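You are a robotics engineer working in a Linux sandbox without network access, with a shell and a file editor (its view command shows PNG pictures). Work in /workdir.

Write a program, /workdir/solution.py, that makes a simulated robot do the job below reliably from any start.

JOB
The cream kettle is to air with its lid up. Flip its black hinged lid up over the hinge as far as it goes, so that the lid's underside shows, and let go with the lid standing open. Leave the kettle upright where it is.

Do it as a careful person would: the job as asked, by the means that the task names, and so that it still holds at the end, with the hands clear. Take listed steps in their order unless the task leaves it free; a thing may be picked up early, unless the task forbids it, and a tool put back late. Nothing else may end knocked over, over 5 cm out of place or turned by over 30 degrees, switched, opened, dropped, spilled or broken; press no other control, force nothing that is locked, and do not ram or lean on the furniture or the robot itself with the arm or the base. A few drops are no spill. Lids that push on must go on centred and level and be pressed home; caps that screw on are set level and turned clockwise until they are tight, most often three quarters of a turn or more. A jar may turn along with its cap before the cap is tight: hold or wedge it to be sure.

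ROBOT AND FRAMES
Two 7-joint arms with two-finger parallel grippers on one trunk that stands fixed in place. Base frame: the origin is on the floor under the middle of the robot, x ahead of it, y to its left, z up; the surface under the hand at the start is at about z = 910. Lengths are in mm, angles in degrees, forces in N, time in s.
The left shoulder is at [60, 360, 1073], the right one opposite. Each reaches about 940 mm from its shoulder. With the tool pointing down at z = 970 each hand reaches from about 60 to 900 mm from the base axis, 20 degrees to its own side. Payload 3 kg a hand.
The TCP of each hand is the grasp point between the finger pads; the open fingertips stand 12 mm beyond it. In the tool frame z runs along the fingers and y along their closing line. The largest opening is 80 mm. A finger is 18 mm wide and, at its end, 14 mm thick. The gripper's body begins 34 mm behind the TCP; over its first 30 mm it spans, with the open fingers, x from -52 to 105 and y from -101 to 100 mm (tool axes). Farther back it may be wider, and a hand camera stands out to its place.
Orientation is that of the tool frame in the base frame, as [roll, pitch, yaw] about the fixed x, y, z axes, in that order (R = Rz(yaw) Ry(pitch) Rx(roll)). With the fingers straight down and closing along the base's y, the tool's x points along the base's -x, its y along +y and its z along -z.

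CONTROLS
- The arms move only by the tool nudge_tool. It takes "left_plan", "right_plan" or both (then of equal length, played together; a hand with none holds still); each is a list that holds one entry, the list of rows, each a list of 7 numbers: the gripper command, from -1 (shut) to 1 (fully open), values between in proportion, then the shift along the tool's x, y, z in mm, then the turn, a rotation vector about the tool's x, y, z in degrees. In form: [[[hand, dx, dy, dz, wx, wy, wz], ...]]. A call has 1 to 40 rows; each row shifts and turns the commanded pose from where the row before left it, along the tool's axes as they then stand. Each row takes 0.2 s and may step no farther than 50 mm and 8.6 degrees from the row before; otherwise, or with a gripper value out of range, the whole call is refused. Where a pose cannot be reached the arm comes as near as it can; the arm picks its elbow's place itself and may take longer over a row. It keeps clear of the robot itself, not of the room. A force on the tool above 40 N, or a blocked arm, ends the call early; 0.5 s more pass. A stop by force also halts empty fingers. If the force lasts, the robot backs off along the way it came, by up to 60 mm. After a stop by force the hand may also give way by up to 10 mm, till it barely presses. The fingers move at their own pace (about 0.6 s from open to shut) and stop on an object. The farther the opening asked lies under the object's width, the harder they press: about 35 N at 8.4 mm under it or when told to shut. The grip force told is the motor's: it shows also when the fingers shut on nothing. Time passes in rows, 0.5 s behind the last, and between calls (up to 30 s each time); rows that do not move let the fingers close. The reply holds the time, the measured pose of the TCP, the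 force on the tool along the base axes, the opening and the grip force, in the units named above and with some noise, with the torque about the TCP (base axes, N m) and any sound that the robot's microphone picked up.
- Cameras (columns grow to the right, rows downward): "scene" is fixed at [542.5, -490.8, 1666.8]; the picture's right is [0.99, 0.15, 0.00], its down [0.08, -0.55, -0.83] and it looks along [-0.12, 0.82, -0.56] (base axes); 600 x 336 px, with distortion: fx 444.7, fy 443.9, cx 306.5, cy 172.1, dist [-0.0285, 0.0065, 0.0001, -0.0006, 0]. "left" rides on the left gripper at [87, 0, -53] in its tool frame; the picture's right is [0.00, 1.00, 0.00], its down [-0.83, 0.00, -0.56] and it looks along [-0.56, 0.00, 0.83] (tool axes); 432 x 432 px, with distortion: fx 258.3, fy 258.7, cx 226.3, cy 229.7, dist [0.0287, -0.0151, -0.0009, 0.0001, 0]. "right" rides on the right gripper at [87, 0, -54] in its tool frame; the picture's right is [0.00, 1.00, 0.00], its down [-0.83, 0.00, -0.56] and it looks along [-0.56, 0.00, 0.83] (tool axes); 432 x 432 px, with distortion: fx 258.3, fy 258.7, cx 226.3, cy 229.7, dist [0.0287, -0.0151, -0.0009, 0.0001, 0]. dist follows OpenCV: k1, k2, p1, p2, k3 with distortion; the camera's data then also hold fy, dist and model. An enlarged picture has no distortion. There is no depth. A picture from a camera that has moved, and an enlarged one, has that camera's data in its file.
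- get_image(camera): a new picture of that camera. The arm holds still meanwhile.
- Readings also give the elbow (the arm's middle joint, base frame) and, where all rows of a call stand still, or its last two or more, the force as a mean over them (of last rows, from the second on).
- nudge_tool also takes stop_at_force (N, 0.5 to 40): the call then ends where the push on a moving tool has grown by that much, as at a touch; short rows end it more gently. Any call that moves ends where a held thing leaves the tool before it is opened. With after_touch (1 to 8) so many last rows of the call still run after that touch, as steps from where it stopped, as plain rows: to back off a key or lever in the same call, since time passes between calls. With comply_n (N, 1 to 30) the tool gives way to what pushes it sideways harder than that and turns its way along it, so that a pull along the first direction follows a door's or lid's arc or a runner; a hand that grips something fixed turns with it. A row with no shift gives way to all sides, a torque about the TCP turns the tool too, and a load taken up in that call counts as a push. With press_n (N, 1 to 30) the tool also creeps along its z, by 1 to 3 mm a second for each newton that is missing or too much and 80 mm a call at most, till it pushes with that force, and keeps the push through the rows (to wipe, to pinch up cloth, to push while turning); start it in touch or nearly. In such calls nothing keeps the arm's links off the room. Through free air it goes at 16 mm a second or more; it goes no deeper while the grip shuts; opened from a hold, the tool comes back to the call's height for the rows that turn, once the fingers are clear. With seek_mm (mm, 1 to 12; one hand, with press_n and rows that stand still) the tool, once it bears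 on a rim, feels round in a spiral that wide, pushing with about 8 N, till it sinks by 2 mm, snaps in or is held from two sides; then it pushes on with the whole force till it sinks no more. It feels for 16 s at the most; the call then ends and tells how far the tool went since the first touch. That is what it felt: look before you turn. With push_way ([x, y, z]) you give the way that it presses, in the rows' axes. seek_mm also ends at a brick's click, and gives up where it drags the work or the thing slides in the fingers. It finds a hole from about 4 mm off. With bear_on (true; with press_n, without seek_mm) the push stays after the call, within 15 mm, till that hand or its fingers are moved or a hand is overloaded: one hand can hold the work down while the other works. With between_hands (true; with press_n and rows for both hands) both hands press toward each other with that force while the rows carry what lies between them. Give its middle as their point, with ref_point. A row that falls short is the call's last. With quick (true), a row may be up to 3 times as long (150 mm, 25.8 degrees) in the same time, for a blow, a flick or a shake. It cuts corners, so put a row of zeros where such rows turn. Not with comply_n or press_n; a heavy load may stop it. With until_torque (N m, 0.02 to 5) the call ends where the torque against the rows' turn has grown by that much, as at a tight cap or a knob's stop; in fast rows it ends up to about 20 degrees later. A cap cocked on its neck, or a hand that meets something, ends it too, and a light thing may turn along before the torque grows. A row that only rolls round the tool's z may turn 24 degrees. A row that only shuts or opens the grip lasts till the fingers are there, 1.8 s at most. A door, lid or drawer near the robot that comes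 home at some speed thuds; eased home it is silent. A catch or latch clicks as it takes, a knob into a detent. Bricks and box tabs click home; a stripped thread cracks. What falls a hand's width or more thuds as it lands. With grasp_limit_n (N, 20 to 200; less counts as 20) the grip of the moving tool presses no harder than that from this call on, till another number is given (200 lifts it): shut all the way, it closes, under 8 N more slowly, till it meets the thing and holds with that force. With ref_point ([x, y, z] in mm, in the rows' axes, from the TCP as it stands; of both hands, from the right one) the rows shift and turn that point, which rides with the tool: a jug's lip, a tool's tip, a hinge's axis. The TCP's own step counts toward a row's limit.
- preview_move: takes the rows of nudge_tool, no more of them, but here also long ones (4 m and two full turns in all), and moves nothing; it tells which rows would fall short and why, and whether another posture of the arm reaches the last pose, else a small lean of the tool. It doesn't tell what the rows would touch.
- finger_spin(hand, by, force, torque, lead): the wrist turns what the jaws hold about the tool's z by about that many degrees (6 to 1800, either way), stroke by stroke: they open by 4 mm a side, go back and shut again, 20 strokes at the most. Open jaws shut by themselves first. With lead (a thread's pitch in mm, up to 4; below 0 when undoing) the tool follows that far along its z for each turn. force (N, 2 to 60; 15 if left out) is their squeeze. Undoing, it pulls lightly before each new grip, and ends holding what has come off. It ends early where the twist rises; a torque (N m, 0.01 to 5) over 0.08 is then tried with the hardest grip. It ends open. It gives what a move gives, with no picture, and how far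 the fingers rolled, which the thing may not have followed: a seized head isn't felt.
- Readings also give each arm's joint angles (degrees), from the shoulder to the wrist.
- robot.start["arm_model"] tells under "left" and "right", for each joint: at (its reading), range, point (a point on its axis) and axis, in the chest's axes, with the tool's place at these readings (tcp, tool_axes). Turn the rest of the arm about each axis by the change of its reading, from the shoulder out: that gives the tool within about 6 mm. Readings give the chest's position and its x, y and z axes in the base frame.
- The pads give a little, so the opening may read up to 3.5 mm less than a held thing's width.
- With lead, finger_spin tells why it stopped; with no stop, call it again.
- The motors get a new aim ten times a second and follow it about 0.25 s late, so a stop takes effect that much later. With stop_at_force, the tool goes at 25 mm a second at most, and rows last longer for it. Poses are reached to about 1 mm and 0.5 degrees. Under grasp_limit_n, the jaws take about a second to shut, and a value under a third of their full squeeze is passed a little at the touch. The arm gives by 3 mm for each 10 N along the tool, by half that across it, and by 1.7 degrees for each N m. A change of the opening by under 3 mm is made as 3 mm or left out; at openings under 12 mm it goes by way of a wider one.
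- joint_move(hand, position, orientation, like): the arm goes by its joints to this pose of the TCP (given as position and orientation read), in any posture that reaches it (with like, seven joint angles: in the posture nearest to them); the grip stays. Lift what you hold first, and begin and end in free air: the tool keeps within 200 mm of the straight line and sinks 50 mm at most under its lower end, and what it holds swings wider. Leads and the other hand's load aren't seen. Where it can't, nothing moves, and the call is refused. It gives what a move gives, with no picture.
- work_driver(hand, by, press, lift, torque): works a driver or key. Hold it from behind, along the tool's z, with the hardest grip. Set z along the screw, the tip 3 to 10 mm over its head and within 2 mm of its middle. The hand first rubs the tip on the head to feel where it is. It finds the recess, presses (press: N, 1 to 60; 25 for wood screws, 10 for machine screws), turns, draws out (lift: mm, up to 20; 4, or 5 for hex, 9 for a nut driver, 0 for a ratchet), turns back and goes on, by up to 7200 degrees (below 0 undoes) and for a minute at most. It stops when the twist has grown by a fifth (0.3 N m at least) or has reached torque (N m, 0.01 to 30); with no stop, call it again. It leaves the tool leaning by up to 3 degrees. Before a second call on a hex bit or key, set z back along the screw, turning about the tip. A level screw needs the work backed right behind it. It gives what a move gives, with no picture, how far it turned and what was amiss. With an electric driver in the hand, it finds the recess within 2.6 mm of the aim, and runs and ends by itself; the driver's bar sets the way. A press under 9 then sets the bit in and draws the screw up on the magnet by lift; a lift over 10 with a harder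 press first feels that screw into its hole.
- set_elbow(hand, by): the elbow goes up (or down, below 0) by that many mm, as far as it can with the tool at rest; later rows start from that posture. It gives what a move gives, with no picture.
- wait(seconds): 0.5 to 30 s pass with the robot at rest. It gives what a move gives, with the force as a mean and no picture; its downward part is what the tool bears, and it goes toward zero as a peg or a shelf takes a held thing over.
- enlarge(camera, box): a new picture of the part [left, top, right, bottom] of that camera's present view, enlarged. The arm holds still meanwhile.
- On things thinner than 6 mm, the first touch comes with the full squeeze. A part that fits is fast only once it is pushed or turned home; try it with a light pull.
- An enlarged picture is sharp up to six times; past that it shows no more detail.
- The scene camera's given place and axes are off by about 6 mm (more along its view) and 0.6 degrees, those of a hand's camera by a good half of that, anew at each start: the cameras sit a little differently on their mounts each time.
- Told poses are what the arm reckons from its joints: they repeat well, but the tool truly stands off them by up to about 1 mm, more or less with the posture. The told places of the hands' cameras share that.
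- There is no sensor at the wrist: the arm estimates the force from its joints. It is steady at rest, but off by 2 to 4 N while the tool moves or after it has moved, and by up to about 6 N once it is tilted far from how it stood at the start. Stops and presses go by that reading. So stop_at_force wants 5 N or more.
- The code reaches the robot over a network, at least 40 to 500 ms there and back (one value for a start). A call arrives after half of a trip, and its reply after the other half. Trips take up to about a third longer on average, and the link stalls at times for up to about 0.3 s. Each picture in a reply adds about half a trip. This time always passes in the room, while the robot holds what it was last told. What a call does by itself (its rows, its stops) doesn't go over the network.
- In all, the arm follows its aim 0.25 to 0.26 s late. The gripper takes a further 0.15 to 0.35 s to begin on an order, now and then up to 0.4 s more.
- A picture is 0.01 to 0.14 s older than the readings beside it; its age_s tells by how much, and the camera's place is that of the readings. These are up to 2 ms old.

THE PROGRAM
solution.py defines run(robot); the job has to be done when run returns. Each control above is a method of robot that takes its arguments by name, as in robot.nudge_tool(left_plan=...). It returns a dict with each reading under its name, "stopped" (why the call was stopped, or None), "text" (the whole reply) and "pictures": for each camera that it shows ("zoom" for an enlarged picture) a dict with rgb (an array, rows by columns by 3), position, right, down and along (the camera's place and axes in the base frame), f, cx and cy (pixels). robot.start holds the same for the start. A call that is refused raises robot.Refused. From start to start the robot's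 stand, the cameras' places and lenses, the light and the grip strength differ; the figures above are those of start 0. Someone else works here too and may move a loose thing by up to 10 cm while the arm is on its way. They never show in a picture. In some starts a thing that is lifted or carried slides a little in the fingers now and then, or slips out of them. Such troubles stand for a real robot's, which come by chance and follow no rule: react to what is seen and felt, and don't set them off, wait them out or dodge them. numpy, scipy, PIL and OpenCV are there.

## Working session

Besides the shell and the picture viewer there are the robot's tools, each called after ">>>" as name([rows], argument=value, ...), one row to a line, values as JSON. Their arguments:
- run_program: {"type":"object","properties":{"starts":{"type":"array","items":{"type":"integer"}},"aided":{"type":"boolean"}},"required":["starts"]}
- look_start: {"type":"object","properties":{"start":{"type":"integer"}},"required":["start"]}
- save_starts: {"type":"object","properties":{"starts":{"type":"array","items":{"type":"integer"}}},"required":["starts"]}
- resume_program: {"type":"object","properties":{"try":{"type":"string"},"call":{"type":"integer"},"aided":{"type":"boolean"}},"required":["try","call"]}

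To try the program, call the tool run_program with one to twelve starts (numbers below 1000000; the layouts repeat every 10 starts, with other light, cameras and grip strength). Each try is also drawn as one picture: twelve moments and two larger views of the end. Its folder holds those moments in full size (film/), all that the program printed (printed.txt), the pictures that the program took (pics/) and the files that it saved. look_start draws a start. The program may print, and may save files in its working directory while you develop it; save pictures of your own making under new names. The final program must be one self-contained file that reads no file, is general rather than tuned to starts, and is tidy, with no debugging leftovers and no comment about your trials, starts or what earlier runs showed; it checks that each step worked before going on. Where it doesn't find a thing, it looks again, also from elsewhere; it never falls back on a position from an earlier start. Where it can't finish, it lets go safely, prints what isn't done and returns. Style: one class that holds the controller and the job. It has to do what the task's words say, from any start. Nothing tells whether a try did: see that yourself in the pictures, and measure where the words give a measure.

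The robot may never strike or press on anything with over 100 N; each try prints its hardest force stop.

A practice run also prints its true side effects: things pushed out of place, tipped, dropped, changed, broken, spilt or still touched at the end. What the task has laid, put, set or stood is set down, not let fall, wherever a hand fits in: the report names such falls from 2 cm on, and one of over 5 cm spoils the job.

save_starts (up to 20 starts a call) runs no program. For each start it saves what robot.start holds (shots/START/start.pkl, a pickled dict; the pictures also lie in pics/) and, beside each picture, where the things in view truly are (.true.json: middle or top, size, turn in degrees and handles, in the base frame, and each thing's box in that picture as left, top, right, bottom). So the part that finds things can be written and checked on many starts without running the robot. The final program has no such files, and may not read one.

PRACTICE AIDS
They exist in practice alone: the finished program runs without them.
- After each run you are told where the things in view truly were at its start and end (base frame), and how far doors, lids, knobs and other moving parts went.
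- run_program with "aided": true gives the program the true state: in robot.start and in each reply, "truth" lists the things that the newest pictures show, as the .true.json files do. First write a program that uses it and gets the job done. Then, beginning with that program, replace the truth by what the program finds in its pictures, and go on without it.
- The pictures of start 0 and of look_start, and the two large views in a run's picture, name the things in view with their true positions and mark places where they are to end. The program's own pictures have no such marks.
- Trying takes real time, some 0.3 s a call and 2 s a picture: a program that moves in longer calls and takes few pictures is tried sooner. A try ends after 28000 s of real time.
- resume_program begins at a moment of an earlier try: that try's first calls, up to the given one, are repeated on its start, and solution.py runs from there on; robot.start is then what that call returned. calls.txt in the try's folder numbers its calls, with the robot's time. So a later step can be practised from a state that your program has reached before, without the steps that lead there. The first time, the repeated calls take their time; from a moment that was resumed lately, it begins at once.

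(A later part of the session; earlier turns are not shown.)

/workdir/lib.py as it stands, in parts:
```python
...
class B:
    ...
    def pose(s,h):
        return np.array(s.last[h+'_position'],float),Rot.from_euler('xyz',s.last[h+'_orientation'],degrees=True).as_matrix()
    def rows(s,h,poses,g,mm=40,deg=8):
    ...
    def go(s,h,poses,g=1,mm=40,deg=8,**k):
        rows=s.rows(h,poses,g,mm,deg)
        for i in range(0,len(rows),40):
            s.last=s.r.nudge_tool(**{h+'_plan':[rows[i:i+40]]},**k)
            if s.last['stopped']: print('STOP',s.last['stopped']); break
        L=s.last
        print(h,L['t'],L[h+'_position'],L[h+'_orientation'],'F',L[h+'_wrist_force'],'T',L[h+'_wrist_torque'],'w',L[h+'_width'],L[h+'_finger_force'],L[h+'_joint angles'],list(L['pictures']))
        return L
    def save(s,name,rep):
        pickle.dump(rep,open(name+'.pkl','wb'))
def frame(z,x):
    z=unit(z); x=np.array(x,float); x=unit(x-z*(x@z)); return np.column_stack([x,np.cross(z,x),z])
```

>>> run_program(starts=[0], aided=true)

```text
start 0: the program ran to its end; ended at 12 s after 10 calls; force stops 0; side effects: kettle lid was not taken as far as it goes; picture: runs/002_start0/film.png
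truly, at the start (base frame, mm): kettle lid middle [589.0, 65.0, 1125.0], turned to -0.0 degrees (shut 0.0, open 82.0); dial middle [348.0, -200.0, 958.0], turned to 0.0 degrees (shut 0.0, open 355.0); tea infuser middle [488.0, -180.0, 965.0], turned 90.0 degrees; kettle middle [588.0, 37.0, 1024.0], turned -90.0 degrees; kettle switch middle [491.0, 13.0, 948.0], turned to 0.0 degrees (shut 0.0, open 14.0); kitchen timer middle [348.0, -200.0, 927.0], turned -90.0 degrees; kettle base plug middle [830.0, -190.0, 1090.0], turned -90.0 degrees
truly, at the end (base frame, mm): kettle lid middle [589.0, 65.0, 1125.0], turned to -0.0 degrees (shut 0.0, open 82.0); kettle middle [588.0, 37.0, 1024.0], turned -90.0 degrees; kettle switch middle [491.0, 13.0, 948.0], turned to 0.0 degrees (shut 0.0, open 14.0); kettle base middle [588.0, 68.0, 921.0], turned -90.0 degrees; kettle base plug middle [830.0, -190.0, 1090.0], turned -90.0 degrees; kettle base cord middle [772.0, -103.0, 939.0]; tea infuser middle [488.0, -180.0, 965.0], turned 90.0 degrees
truly, parts that move: kettle lid turns from 0 (shut) to 82 (open) degrees: -0 at the start, -0 to -0 on the way, -0 at the end; dial turns from 0 (shut) to 355 (open) degrees: 0 at the start, 0 to 0 on the way, 0 at the end; kettle switch turns from 0 (shut) to 14 (open) degrees: 0 at the start, 0 to 0 on the way, 0 at the end
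left 2.0 [400.1, 379.7, 1379.5] [-179.8, -0.1, 179.8] F [3.2, -2.4, 1.2] T [0.08, 0.05, 0.09] w 80.0 0.1 [4.7, -30.1, -4.9, 101.7, -2.4, 108.3, -0.5] []
t: 2.0
left_position: [400.1, 379.7, 1379.5]
left_orientation: [-179.8, -0.1, 179.8]
left_wrist_force: [3.2, -2.4, 1.2]
left_wrist_torque: [0.08, 0.05, 0.09]
left_width: 80.0
left_finger_force: 0.1
left_joint angles: [4.7, -30.1, -4.9, 101.7, -2.4, 108.3, -0.5]
left_elbow: [-27.0, 373.8, 1388.2]
right_position: [464.0, -142.4, 1348.4]
right_orientation: [-180.0, 0.0, -180.0]
right_wrist_force: [0.2, -0.3, 0.2]
right_wrist_torque: [-0.05, 0.03, -0.02]
right_width: 80.0
right_finger_force: 0.0
right_joint angles: [17.8, -12.9, 8.7, 91.5, 2.0, 101.3, 26.6]
right_elbow: [64.8, -346.0, 1399.1]
left joints allow a turn about the tool's z of: [310.0, -220.0]
chest position: [-0.0, -0.1, 1072.7]
chest axes: [[1.0, 0.0001, -0.0002], [-0.0001, 1.0, 0.0002], [0.0002, -0.0002, 1.0]]
every row is in reach
every row is in reach
right 4.5 [588.7, 64.7, 1235.5] [-180.0, 0.0, -180.0] F [0.2, 0.1, -0.4] T [-0.05, -0.12, 0.0] w 80.0 0.0 [28.7, 28.0, 16.0, 56.0, -7.5, 96.9, 42.1] []
right 6.6 [479.4, 65.2, 1164.6] [-179.9, 48.1, -180.0] F [0.9, 1.4, 1.0] T [-0.17, -0.01, 0.27] w 80.0 0.0 [31.5, -6.9, 19.8, 123.1, -53.5, 43.4, 85.7] []
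right 11.5 [589.2, 81.1, 1234.9] [-179.9, -0.4, 90.0] F [1.7, 0.0, -0.9] T [-0.15, 0.02, -0.05] w 80.0 0.1 [65.4, 38.6, -50.8, 48.7, 30.1, 102.6, 118.8] []
```

```bash
cd /workdir; ls -R runs/002_start0; cat runs/002_start0/calls.txt; cat runs/002_start0/pics/*zoom*.json; python3 - <<'E'
import cv2,glob,numpy as np
fs=sorted(glob.glob('runs/002_start0/pics/*zoom*.png'))
ims=[cv2.imread(f) for f in fs]
print([i.shape for i in ims])
ims=[(255*(i/255.)**0.55).astype(np.uint8) for i in ims]
cv2.imwrite('v.png',np.hstack(ims))
E
```

```text
runs/002_start0:
a0.pkl
a0z.pkl
a1.pkl
a1z.pkl
a2.pkl
a2z.pkl
a3.pkl
calls.txt
film
film.png
pics
printed.txt
solution.py

runs/002_start0/film:
00_0s.png
01_0s.png
02_7s.png
03_7s.png
04_7s.png
05_12s.png
06_12s.png
07_12s.png
08_12s.png
09_12s.png
10_12s.png
11_12s.png

runs/002_start0/pics:
000_left.json
000_left.png
000_right.json
000_right.png
000_scene.json
000_scene.png
005_zoom.json
005_zoom.png
008_zoom.json
008_zoom.png
010_zoom.json
010_zoom.png
012_scene.json
012_scene.png
1 2.0 s nudge_tool
2 2.0 s preview_move
3 2.1 s preview_move
4 4.5 s nudge_tool
5 4.5 s enlarge
6 6.6 s nudge_tool
7 6.7 s enlarge
8 11.5 s nudge_tool
9 11.6 s enlarge
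10 11.8 s get_image
{"position": [502.4, 65.2, 1288.9], "right": [-0.0005, 1.0, -0.0001], "down": [0.8263, 0.0005, 0.5633], "along": [0.5633, 0.0002, -0.8263], "f": 488.1, "cx": 218.4, "cy": 317.4, "age_s": 0.034}{"position": [382.0, 65.3, 1136.6], "right": [0.0006, 1.0, -0.0015], "down": [0.1345, 0.0015, 0.9909], "along": [0.9909, -0.0008, -0.1345], "f": 488.1, "cx": 218.4, "cy": 317.4, "age_s": 0.022}{"position": [589.3, 168.2, 1289.1], "right": [1.0, 0.0014, -0.0022], "down": [0.0024, -0.8307, 0.5567], "along": [-0.001, -0.5567, -0.8307], "f": 488.1, "cx": 218.4, "cy": 317.4, "age_s": 0.04}[(432, 432, 3), (432, 432, 3), (432, 432, 3)]
```

View /workdir/v.png

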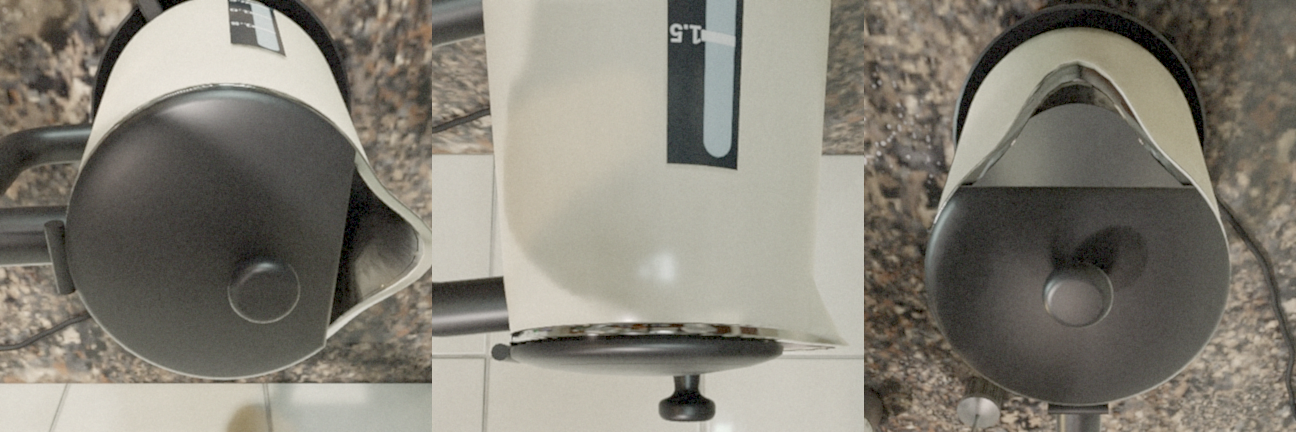

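View /workdir/runs/002_start0/film.png

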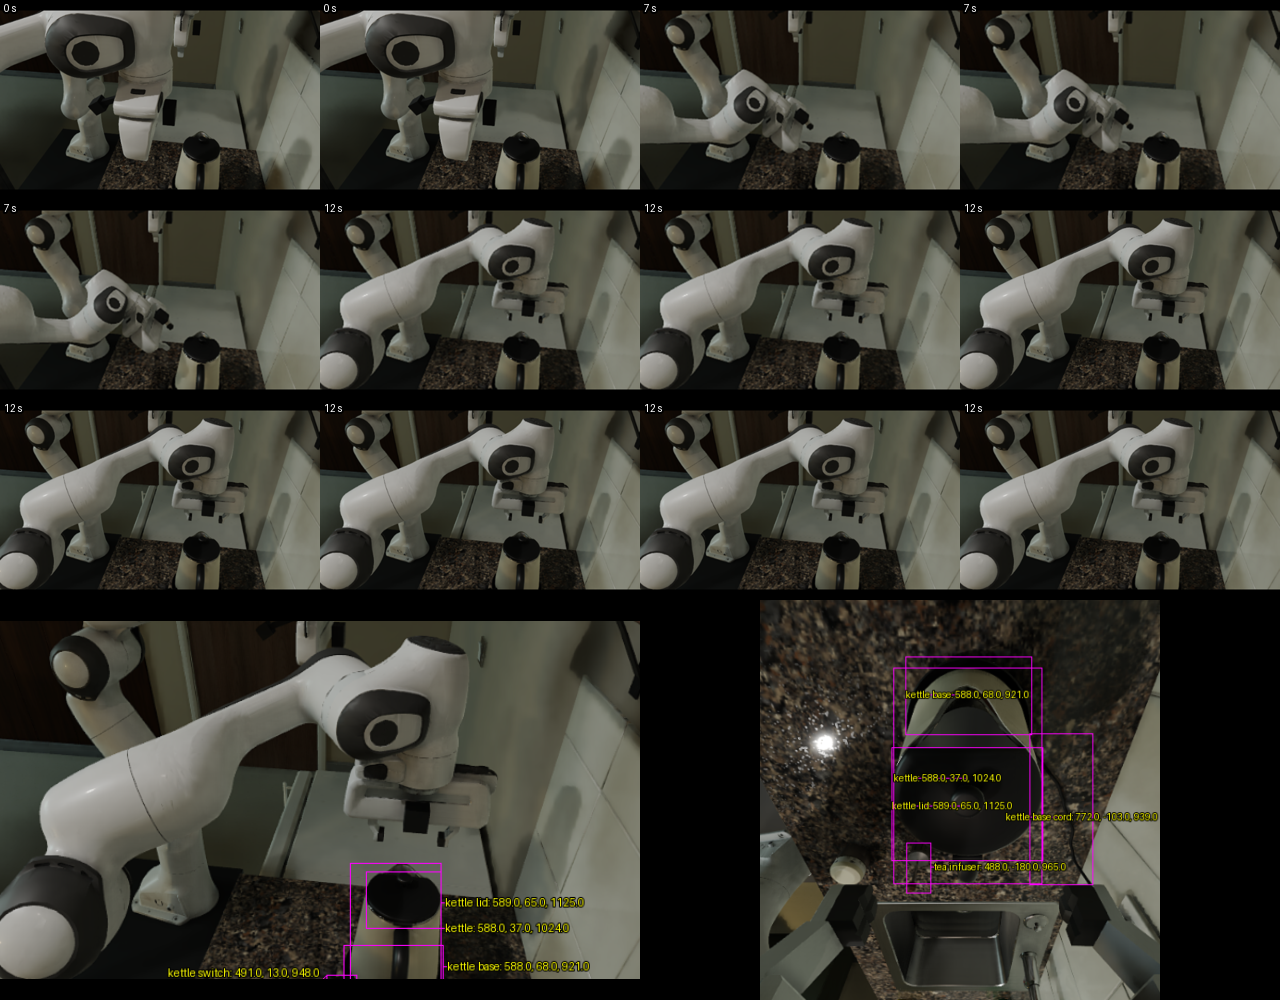

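```bash
cd /workdir; cat lib.py > solution.py; cat >> solution.py <<'E'
def run(robot):
    b=B(robot)
    T={t['name']:t for t in robot.start['truth']}
    L=T['kettle lid']; piv=np.array(L['pivot']); knob=np.array(L['handles'][0])
    def truth(tag):
        r=robot.get_image(camera='right'); b.save(tag,r)
        print(tag,[(t['name'],t['centre'],t.get('now'),t.get('tilt'),t.get('handles')) for t in r['truth'] if t['name'] in('kettle','kettle lid')])
    p,R=b.pose('left')
    b.go('left',[([400,380,1380],R)])
    D=frame([0,0,-1],[0,1,0])
    def at(a,back=0):
        Q=Rot.from_rotvec([np.radians(a),0,0]).as_matrix()
        return piv+Q@(knob-piv+[0,0,back]),Q@D
    b.go('right',[at(0,80)],g=0.2)
    b.go('right',[at(0)],g=0.2,mm=15); truth('g0')
    b.go('right',[at(0)]*3,g=-1,grasp_limit_n=20); truth('g1')
    b.go('right',[at(a) for a in range(2,42,2)],g=-1); truth('g2')
    b.go('right',[at(40)]*5,g=0.2); truth('g3')
    robot.wait(seconds=5); truth('g4')
    b.go('right',[at(40)]*3,g=-1,grasp_limit_n=20); truth('g5')
    b.go('right',[at(a) for a in range(42,80,2)],g=-1); truth('g6')
    for a in (80,82,84,86):
        b.go('right',[at(a)]*4,g=-1); truth('h%d'%a)
    b.go('right',[at(86)]*5,g=0.2); truth('g7')
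    b.go('right',[at(86,80)],g=0.2); truth('g8')
    robot.wait(seconds=10); truth('g9')
E
```

```text
(no output)
```

>>> run_program(starts=[0], aided=true)

```text
start 0: the program ran to its end; ended at 49 s after 30 calls; force stops 0; side effects: kettle lid was not taken as far as it goes; picture: runs/003_start0/film.png
truly, at the start (base frame, mm): kettle lid middle [589.0, 65.0, 1125.0], turned to -0.0 degrees (shut 0.0, open 82.0); dial middle [348.0, -200.0, 958.0], turned to 0.0 degrees (shut 0.0, open 355.0); tea infuser middle [488.0, -180.0, 965.0], turned 90.0 degrees; kettle middle [588.0, 37.0, 1024.0], turned -90.0 degrees; kettle switch middle [491.0, 13.0, 948.0], turned to 0.0 degrees (shut 0.0, open 14.0); kitchen timer middle [348.0, -200.0, 927.0], turned -90.0 degrees; kettle base plug middle [830.0, -190.0, 1090.0], turned -90.0 degrees
truly, at the end (base frame, mm): kettle lid middle [589.0, 65.0, 1125.0], turned to -0.0 degrees (shut 0.0, open 82.0); kettle middle [588.0, 37.0, 1024.0], turned -90.0 degrees; kettle base plug middle [830.0, -190.0, 1090.0], turned -90.0 degrees; kettle switch middle [492.0, 13.0, 948.0], turned to 0.0 degrees (shut 0.0, open 14.0); tea infuser middle [488.0, -180.0, 965.0], turned 90.0 degrees; kettle base cord middle [772.0, -103.0, 939.0]; kettle base middle [588.0, 68.0, 921.0], turned -90.0 degrees
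truly, parts that move: kettle lid turns from 0 (shut) to 82 (open) degrees: -0 at the start, -0 to 40.1 on the way, -0 at the end; dial turns from 0 (shut) to 355 (open) degrees: 0 at the start, 0 to 0 on the way, 0 at the end; kettle switch turns from 0 (shut) to 14 (open) degrees: 0 at the start, 0 to 0 on the way, 0 at the end
T [-0.42, 0.07, 0.1] w 18.0 0.0 [75.5, 10.9, -49.2, 99.6, 50.1, 61.6, 98.1] []
g5 [('kettle lid', [589.0, 65.0, 1125.0], -0.0, None, [[588.0, 81.0, 1148.0]]), ('kettle', [588.0, 37.0, 1024.0], None, 0, [[588.0, -57.0, 1039.0]])]
right 28.6 [588.5, -0.8, 1203.7] [179.7, -78.1, 90.3] F [3.0, 5.0, -1.8] T [-0.13, 0.04, 0.53] w 0.0 0.0 [66.1, 4.2, -47.5, 114.3, 90.3, 69.5, 65.2] []
g6 [('kettle lid', [589.0, 65.0, 1125.0], -0.0, None, [[588.0, 81.0, 1148.0]]), ('kettle', [588.0, 37.0, 1024.0], None, 0, [[588.0, -57.0, 1039.0]])]
right 30.1 [587.3, -3.8, 1203.4] [-178.8, -79.9, 88.8] F [2.2, 5.2, -1.2] T [-0.17, 0.06, 0.46] w 0.0 0.1 [65.7, 4.1, -47.5, 115.1, 91.9, 70.7, 64.1] []
h80 [('kettle lid', [589.0, 65.0, 1125.0], -0.0, None, [[588.0, 81.0, 1148.0]]), ('kettle', [588.0, 37.0, 1024.0], None, 0, [[588.0, -57.0, 1039.0]])]
right 31.6 [588.1, -6.1, 1202.2] [179.6, -82.0, 90.4] F [2.0, 5.0, -1.7] T [-0.1, 0.04, 0.43] w 0.0 0.0 [65.0, 4.6, -47.6, 115.6, 94.2, 72.5, 62.3] []
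h82 [('kettle lid', [589.0, 65.0, 1125.0], -0.0, None, [[588.0, 81.0, 1148.0]]), ('kettle', [588.0, 37.0, 1024.0], None, 0, [[588.0, -57.0, 1039.0]])]
right 33.1 [588.6, -8.8, 1201.8] [179.4, -84.2, 90.6] F [2.4, 5.1, -2.4] T [0.04, 0.09, 0.43] w 0.0 0.0 [64.4, 5.0, -47.6, 116.2, 96.4, 74.3, 60.9] []
h84 [('kettle lid', [589.0, 65.0, 1125.0], -0.0, None, [[588.0, 81.0, 1148.0]]), ('kettle', [588.0, 37.0, 1024.0], None, 0, [[588.0, -57.0, 1039.0]])]
right 34.6 [587.7, -11.6, 1201.8] [-177.3, -86.0, 87.3] F [1.9, 4.5, -2.5] T [0.05, 0.08, 0.38] w 0.0 0.0 [63.9, 5.1, -47.7, 116.9, 98.0, 75.8, 60.0] []
h86 [('kettle lid', [589.0, 65.0, 1125.0], -0.0, None, [[588.0, 81.0, 1148.0]]), ('kettle', [588.0, 37.0, 1024.0], None, 0, [[588.0, -57.0, 1039.0]])]
right 36.3 [587.7, -11.6, 1201.4] [177.3, -86.0, 92.7] F [2.5, 4.7, -2.1] T [-0.02, 0.08, 0.41] w 48.1 0.1 [63.8, 5.1, -47.6, 117.0, 98.1, 75.8, 59.5] []
g7 [('kettle lid', [589.0, 65.0, 1125.0], -0.0, None, [[588.0, 81.0, 1148.0]]), ('kettle', [588.0, 37.0, 1024.0], None, 0, [[588.0, -57.0, 1039.0]])]
right 37.6 [587.9, -91.6, 1206.1] [177.6, -86.0, 92.4] F [2.1, 6.4, -3.0] T [0.08, 0.06, 0.48] w 48.1 0.1 [58.4, 0.3, -50.4, 120.3, 90.9, 81.1, 59.5] []
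g8 [('kettle lid', [589.0, 65.0, 1125.0], -0.0, None, [[588.0, 81.0, 1148.0]]), ('kettle', [588.0, 37.0, 1024.0], None, 0, [[588.0, -57.0, 1039.0]])]
g9 [('kettle lid', [589.0, 65.0, 1125.0], -0.0, None, [[588.0, 81.0, 1148.0]]), ('kettle', [588.0, 37.0, 1024.0], None, 0, [[588.0, -57.0, 1039.0]])]
```

```bash
cd /workdir; head -16 runs/003_start0/printed.txt; cat > mont.py <<'E'
import cv2,glob,sys,numpy as np
def mont(fs,cols=4,out='v.png',size=None,gamma=0.6):
    ims=[cv2.imread(f) if isinstance(f,str) else f for f in fs]
    if size: ims=[cv2.resize(i,size,interpolation=cv2.INTER_AREA) for i in ims]
    ims=[(255*(i/255.)**gamma).astype(np.uint8) for i in ims]
    while len(ims)%cols: ims.append(np.zeros_like(ims[0]))
    cv2.imwrite(out,np.vstack([np.hstack(ims[i:i+cols]) for i in range(0,len(ims),cols)]))
if __name__=='__main__':
    mont(sys.argv[2:],int(sys.argv[1]),size=(400,400))
E
python3 mont.py 3 $(ls runs/003_start0/pics/*right.png | sed -n 2,7p)
```

```text
left 1.6 [399.8, 380.0, 1379.2] [-179.8, -0.1, 179.8] F [3.3, -0.8, 1.0] T [-0.13, 0.19, 0.05] w 80.0 0.1 [4.7, -30.2, -4.9, 101.8, -2.4, 108.3, -0.5] []
right 5.8 [588.8, 80.0, 1228.1] [-179.8, 0.0, 89.9] F [-0.1, 0.1, -1.3] T [-0.21, -0.05, 0.01] w 48.0 0.0 [66.3, 37.5, -50.1, 51.5, 28.5, 101.1, 118.8] []
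right 8.3 [587.9, 82.3, 1148.0] [179.9, 0.0, 90.0] F [1.2, 0.3, 1.3] T [-0.11, 0.06, 0.09] w 48.0 0.0 [74.6, 33.6, -50.8, 71.6, 25.4, 85.9, 117.1] []
g0 [('kettle lid', [589.0, 65.0, 1125.0], -0.0, None, [[588.0, 81.0, 1148.0]]), ('kettle', [588.0, 37.0, 1024.0], None, 0, [[588.0, -57.0, 1039.0]])]
right 10.1 [587.5, 81.4, 1147.9] [179.9, 0.0, 90.0] F [0.9, 0.0, 0.3] T [-0.12, 0.05, 0.02] w 26.9 0.8 [74.7, 33.4, -50.8, 72.0, 25.3, 85.7, 117.1] []
g1 [('kettle lid', [589.0, 65.0, 1125.0], 0.1, None, [[588.0, 81.0, 1148.0]]), ('kettle', [588.0, 37.0, 1024.0], None, 0, [[588.0, -57.0, 1039.0]])]
right 14.9 [588.3, 49.2, 1190.8] [180.0, -40.0, 90.2] F [0.9, 0.9, -3.4] T [-0.46, 0.18, 0.2] w 23.0 20.8 [75.3, 11.3, -49.2, 99.2, 50.5, 62.1, 97.6] []
g2 [('kettle lid', [589.0, 51.0, 1162.0], 40.0, None, [[588.0, 49.0, 1191.0]]), ('kettle', [588.0, 37.0, 1024.0], None, 0, [[588.0, -57.0, 1039.0]])]
right 16.6 [588.3, 49.3, 1191.6] [180.0, -40.0, 90.2] F [1.9, 2.8, -0.9] T [-0.35, 0.15, 0.17] w 48.0 0.0 [75.3, 11.3, -49.2, 99.1, 50.4, 62.2, 97.7] []
g3 [('kettle lid', [589.0, 65.0, 1125.0], -0.0, None, [[588.0, 81.0, 1148.0]]), ('kettle', [588.0, 37.0, 1024.0], None, 0, [[588.0, -57.0, 1039.0]])]
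g4 [('kettle lid', [589.0, 65.0, 1125.0], -0.0, None, [[588.0, 81.0, 1148.0]]), ('kettle', [588.0, 37.0, 1024.0], None, 0, [[588.0, -57.0, 1039.0]])]
right 24.1 [587.7, 48.5, 1190.5] [-180.0, -39.9, 89.7] F [0.0, 2.8, 0.3] T [-0.42, 0.07, 0.1] w 18.0 0.0 [75.5, 10.9, -49.2, 99.6, 50.1, 61.6, 98.1] []
g5 [('kettle lid', [589.0, 65.0, 1125.0], -0.0, None, [[588.0, 81.0, 1148.0]]), ('kettle', [588.0, 37.0, 1024.0], None, 0, [[588.0, -57.0, 1039.0]])]
right 28.6 [588.5, -0.8, 1203.7] [179.7, -78.1, 90.3] F [3.0, 5.0, -1.8] T [-0.13, 0.04, 0.53] w 0.0 0.0 [66.1, 4.2, -47.5, 114.3, 90.3, 69.5, 65.2] []
g6 [('kettle lid', [589.0, 65.0, 1125.0], -0.0, None, [[588.0, 81.0, 1148.0]]), ('kettle', [588.0, 37.0, 1024.0], None, 0, [[588.0, -57.0, 1039.0]])]
right 30.1 [587.3, -3.8, 1203.4] [-178.8, -79.9, 88.8] F [2.2, 5.2, -1.2] T [-0.17, 0.06, 0.46] w 0.0 0.1 [65.7, 4.1, -47.5, 115.1, 91.9, 70.7, 64.1] []
```

View /workdir/v.png

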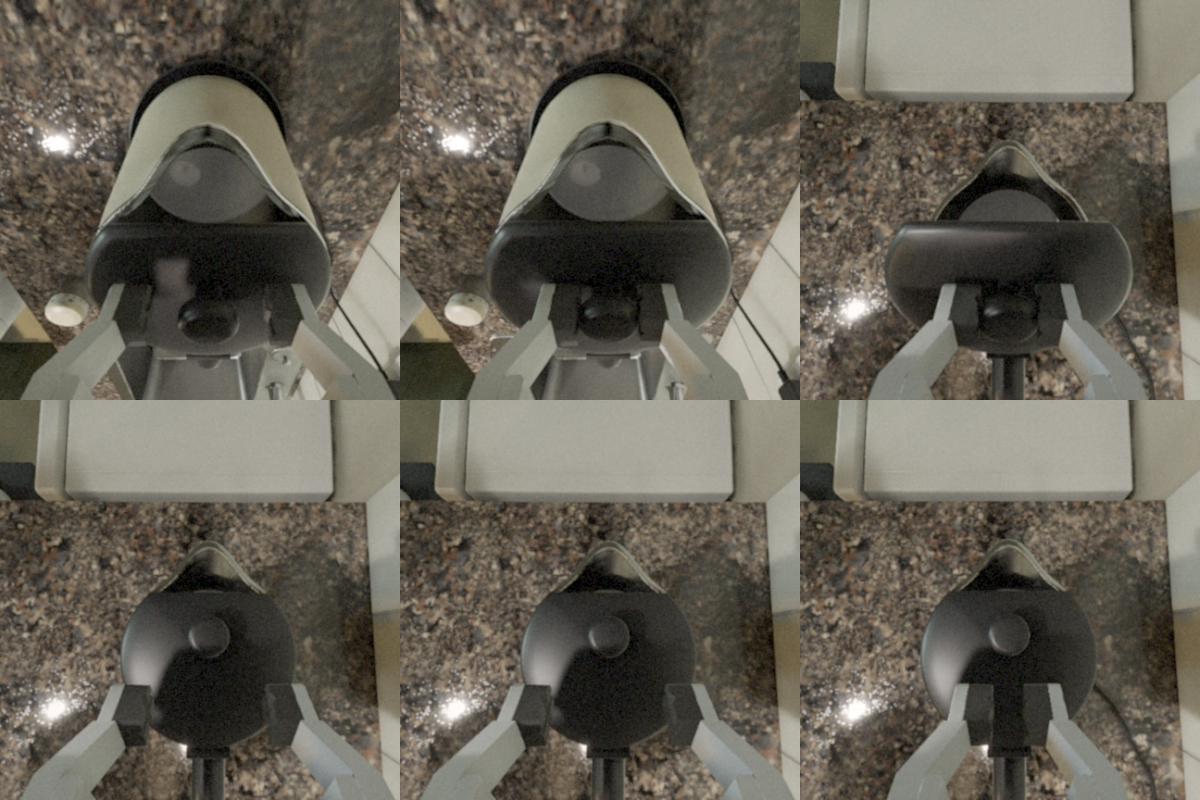

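```bash
cd /workdir; cat lib.py > solution.py; cat >> solution.py <<'E'
def run(robot):
    b=B(robot)
    T={t['name']:t for t in robot.start['truth']}
    L=T['kettle lid']; piv=np.array(L['pivot']); knob=np.array(L['handles'][0])
    def truth(tag):
        r=robot.get_image(camera='right'); b.save(tag,r)
        print(tag,[(t['centre'],t.get('now'),t.get('tilt'),t.get('handles')) for t in r['truth'] if t['name'] in('kettle','kettle lid')])
    def grip(g,n=1,**k):
        b.last=robot.nudge_tool(right_plan=[[[g,0,0,0,0,0,0]]*n],**k); print('grip',b.last['t'],b.last['right_width'],b.last['right_finger_force'],b.last['right_wrist_force'])
    p,R=b.pose('left')
    b.go('left',[([400,380,1380],R)])
    D=frame([0,0,-1],[0,1,0])
    def at(a,back=0):
        Q=Rot.from_rotvec([np.radians(a),0,0]).as_matrix()
        return piv+Q@(knob-piv+[0,0,back]),Q@D
    b.go('right',[at(0,80)],g=0.2)
    b.go('right',[at(0)],g=0.2,mm=15)
    grip(-1,grasp_limit_n=20); grip(-1,3)
    b.go('right',[at(a) for a in range(2,80,2)],g=-1); truth('g6')
    for a in (80,82,84,86):
        b.go('right',[at(a)]*4,g=-1); truth('h%d'%a); print([l for l in b.last['text'].split('\n') if not l.startswith(('left','right','chest'))])
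    grip(0.2); truth('g7')
    b.go('right',[at(86,80)],g=0.2); truth('g8')
    robot.wait(seconds=20); truth('g9')
    robot.get_image(camera='scene');robot.get_image(camera='left')
E
```

```text
(no output)
```

>>> run_program(starts=[0], aided=true)

```text
start 0: the program ran to its end; ended at 49 s after 23 calls; force stops 0; side effects: none; picture: runs/004_start0/film.png
truly, at the start (base frame, mm): kettle lid middle [589.0, 65.0, 1125.0], turned to -0.0 degrees (shut 0.0, open 82.0); dial middle [348.0, -200.0, 958.0], turned to 0.0 degrees (shut 0.0, open 355.0); tea infuser middle [488.0, -180.0, 965.0], turned 90.0 degrees; kettle middle [588.0, 37.0, 1024.0], turned -90.0 degrees; kettle switch middle [491.0, 13.0, 948.0], turned to 0.0 degrees (shut 0.0, open 14.0); kitchen timer middle [348.0, -200.0, 927.0], turned -90.0 degrees; kettle base plug middle [830.0, -190.0, 1090.0], turned -90.0 degrees
truly, at the end (base frame, mm): kettle lid middle [589.0, 9.0, 1182.0], turned to 81.9 degrees (shut 0.0, open 82.0); kettle middle [588.0, 31.0, 1024.0], turned -90.0 degrees; kettle switch middle [492.0, 8.0, 948.0], turned to 0.0 degrees (shut 0.0, open 14.0); kettle base cord middle [772.0, -103.0, 939.0]; kettle base middle [588.0, 68.0, 921.0], turned -90.0 degrees
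truly, parts that move: kettle lid turns from 0 (shut) to 82 (open) degrees: -0 at the start, -0 to 82 on the way, 81.9 at the end; dial turns from 0 (shut) to 355 (open) degrees: 0 at the start, 0 to 0 on the way, 0 at the end; kettle switch turns from 0 (shut) to 14 (open) degrees: 0 at the start, 0 to 0 on the way, 0 at the end
0.8, 1.0] T [-0.13, 0.19, 0.05] w 80.0 0.1 [4.7, -30.2, -4.9, 101.8, -2.4, 108.3, -0.5] []
right 5.1 [587.7, 81.8, 1228.2] [-179.8, 0.2, 90.2] F [-0.1, -1.0, -0.4] T [-0.04, -0.07, -0.02] w 48.0 0.0 [66.2, 37.7, -49.9, 51.0, 28.4, 101.3, 118.7] []
right 6.9 [589.0, 80.4, 1148.2] [179.8, 0.1, 89.8] F [1.9, -0.1, -0.5] T [-0.03, 0.07, 0.03] w 48.0 0.0 [74.4, 33.6, -50.7, 71.6, 25.3, 85.9, 117.2] []
grip 9.3 23.0 20.4 [1.0, -0.4, -0.5]
grip 10.4 23.0 20.7 [0.9, -0.7, -1.0]
right 18.9 [588.6, 1.0, 1202.8] [179.1, -77.9, 90.9] F [1.4, 3.5, -8.2] T [-0.05, 0.25, 0.33] w 23.0 19.9 [65.5, 4.4, -46.7, 114.1, 90.3, 69.3, 65.1] []
g6 [([589.0, 20.0, 1181.0], 76.4, None, [[589.0, 1.0, 1203.0]]), ([589.0, 36.0, 1024.0], None, 0, [[589.0, -57.0, 1039.0]])]
right 20.4 [588.5, -3.8, 1202.2] [-180.0, -79.9, 90.0] F [2.0, 5.5, -11.1] T [-0.16, 0.04, 0.34] w 23.0 20.6 [64.9, 4.3, -46.8, 115.0, 92.0, 70.8, 63.8] []
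h80 [([589.0, 17.0, 1182.0], 79.7, None, [[588.0, -4.0, 1202.0]]), ([588.0, 36.0, 1024.0], None, 0, [[589.0, -57.0, 1039.0]])]
['t: 20.4']
right 21.9 [587.5, -6.1, 1202.0] [-179.6, -82.1, 89.4] F [1.5, 4.4, -12.0] T [-0.12, -0.01, 0.18] w 23.0 20.6 [64.5, 4.1, -46.8, 116.0, 94.3, 71.9, 62.3] []
h82 [([588.0, 15.0, 1183.0], 81.7, None, [[587.0, -6.0, 1202.0]]), ([588.0, 36.0, 1024.0], None, 0, [[587.0, -57.0, 1040.0]])]
['t: 21.9']
right 23.4 [588.4, -8.8, 1201.7] [179.7, -84.1, 90.6] F [0.3, 5.6, -13.6] T [0.04, 0.1, 0.26] w 23.0 20.4 [63.6, 5.0, -46.9, 116.1, 96.1, 74.5, 61.0] []
h84 [([589.0, 12.0, 1182.0], 82.0, None, [[588.0, -9.0, 1202.0]]), ([588.0, 34.0, 1024.0], None, 0, [[588.0, -59.0, 1039.0]])]
['t: 23.4']
right 24.9 [588.0, -12.2, 1202.1] [-178.7, -85.8, 88.6] F [0.6, 6.2, -12.3] T [0.08, 0.03, 0.36] w 23.0 20.2 [63.2, 4.8, -46.9, 116.9, 97.7, 75.4, 60.0] []
h86 [([589.0, 9.0, 1182.0], 82.0, None, [[588.0, -12.0, 1202.0]]), ([588.0, 31.0, 1024.0], None, 0, [[588.0, -63.0, 1039.0]])]
['t: 24.9']
grip 27.0 48.0 0.1 [1.2, 4.3, -1.9]
g7 [([589.0, 9.0, 1182.0], 81.9, None, [[588.0, -12.0, 1202.0]]), ([588.0, 31.0, 1024.0], None, 0, [[588.0, -63.0, 1039.0]])]
right 28.1 [587.8, -91.3, 1207.8] [-177.0, -86.2, 87.0] F [1.4, 5.3, -2.0] T [0.06, -0.03, 0.39] w 48.0 0.1 [57.8, 0.2, -49.7, 120.3, 91.0, 81.1, 60.0] []
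g8 [([589.0, 9.0, 1182.0], 81.9, None, [[588.0, -12.0, 1202.0]]), ([588.0, 31.0, 1024.0], None, 0, [[588.0, -63.0, 1039.0]])]
g9 [([589.0, 9.0, 1182.0], 81.9, None, [[588.0, -12.0, 1202.0]]), ([588.0, 31.0, 1024.0], None, 0, [[588.0, -63.0, 1039.0]])]
```

View /workdir/runs/004_start0/film.png

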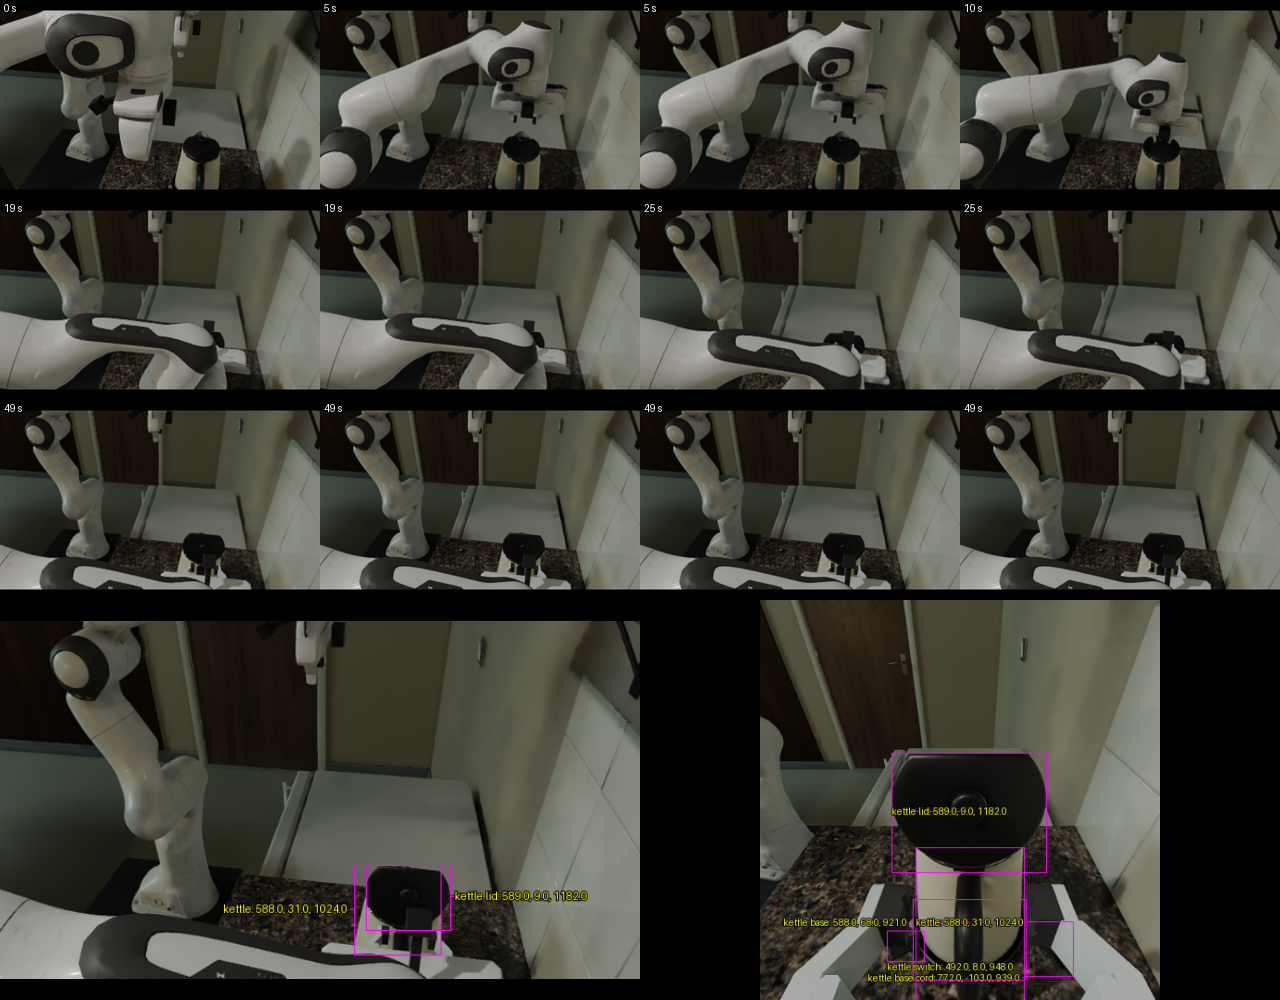

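```bash
cd /workdir; cat lib.py > solution.py; cat >> solution.py <<'E'
def run(robot):
    b=B(robot)
    T={t['name']:t for t in robot.start['truth']}
    L=T['kettle lid']; piv=np.array(L['pivot']); knob=np.array(L['handles'][0])
    S={'start':robot.start}
    def truth(tag,cam='right',zoom=None):
        nonlocal piv,knob
        r=robot.get_image(camera=cam); S[tag]=r
        print(tag,[(t['centre'],t.get('now'),t.get('tilt') ) for t in r['truth'] if t['name'] in('kettle','kettle lid')],r['right_wrist_force'])
        if zoom: S[tag+'z']=robot.enlarge(camera=cam,box=zoom)
        for t in r['truth']:
            if t['name']=='kettle lid' and abs(t['now'])<1: piv=np.array(t['pivot']); knob=np.array(t['handles'][0])
    def grip(g,n=1,**k):
        b.last=robot.nudge_tool(right_plan=[[[g,0,0,0,0,0,0]]*n],**k)
    import builtins
    def go(*a,**k):
        h=a[0]; rows=b.rows(h,a[1],k.pop('g',1),k.pop('mm',40))
        for i in range(0,len(rows),40):
            b.last=robot.nudge_tool(**{h+'_plan':[rows[i:i+40]]},**k)
            if b.last['stopped']: print('STOP',b.last['stopped'])
    p,R=b.pose('left')
    go('left',[([400,380,1380],R)])
    D=frame([0,0,-1],[0,1,0])
    SV=frame([1,0,-0.9],[-1,0,0])
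    go('right',[(knob+[-170,-25,20],SV)]); truth('side',zoom=[126,130,326,330])
    def at(a,back=0):
        Q=Rot.from_rotvec([np.radians(a),0,0]).as_matrix()
        return piv+Q@(knob-piv+[0,0,back]),Q@D
    go('right',[(knob+[-90,-16,130],R)]); truth('front')
    go('right',[at(0,100)]); truth('top',zoom=[116,70,336,290])
    go('right',[at(0,100),at(0,40)],g=0.4); truth('near')
    go('right',[at(0)],g=0.4,mm=15); truth('at')
    grip(-1,grasp_limit_n=20)
    end=[70,74,77,79,81,83][int(robot.start['left_position'][0]*10)%6]; print('END',end)
    go('right',[at(a) for a in np.linspace(0,end,30)],g=-1); grip(-1,2); truth('held')
    grip(0.2)
    go('right',[at(end,90)],g=0.2); truth('back')
    go('left',[(knob+[-190,-50,50],SV)]); truth('check','left',zoom=[116,150,336,370])
    b.save('S',S)
E
```

```text
(no output)
```

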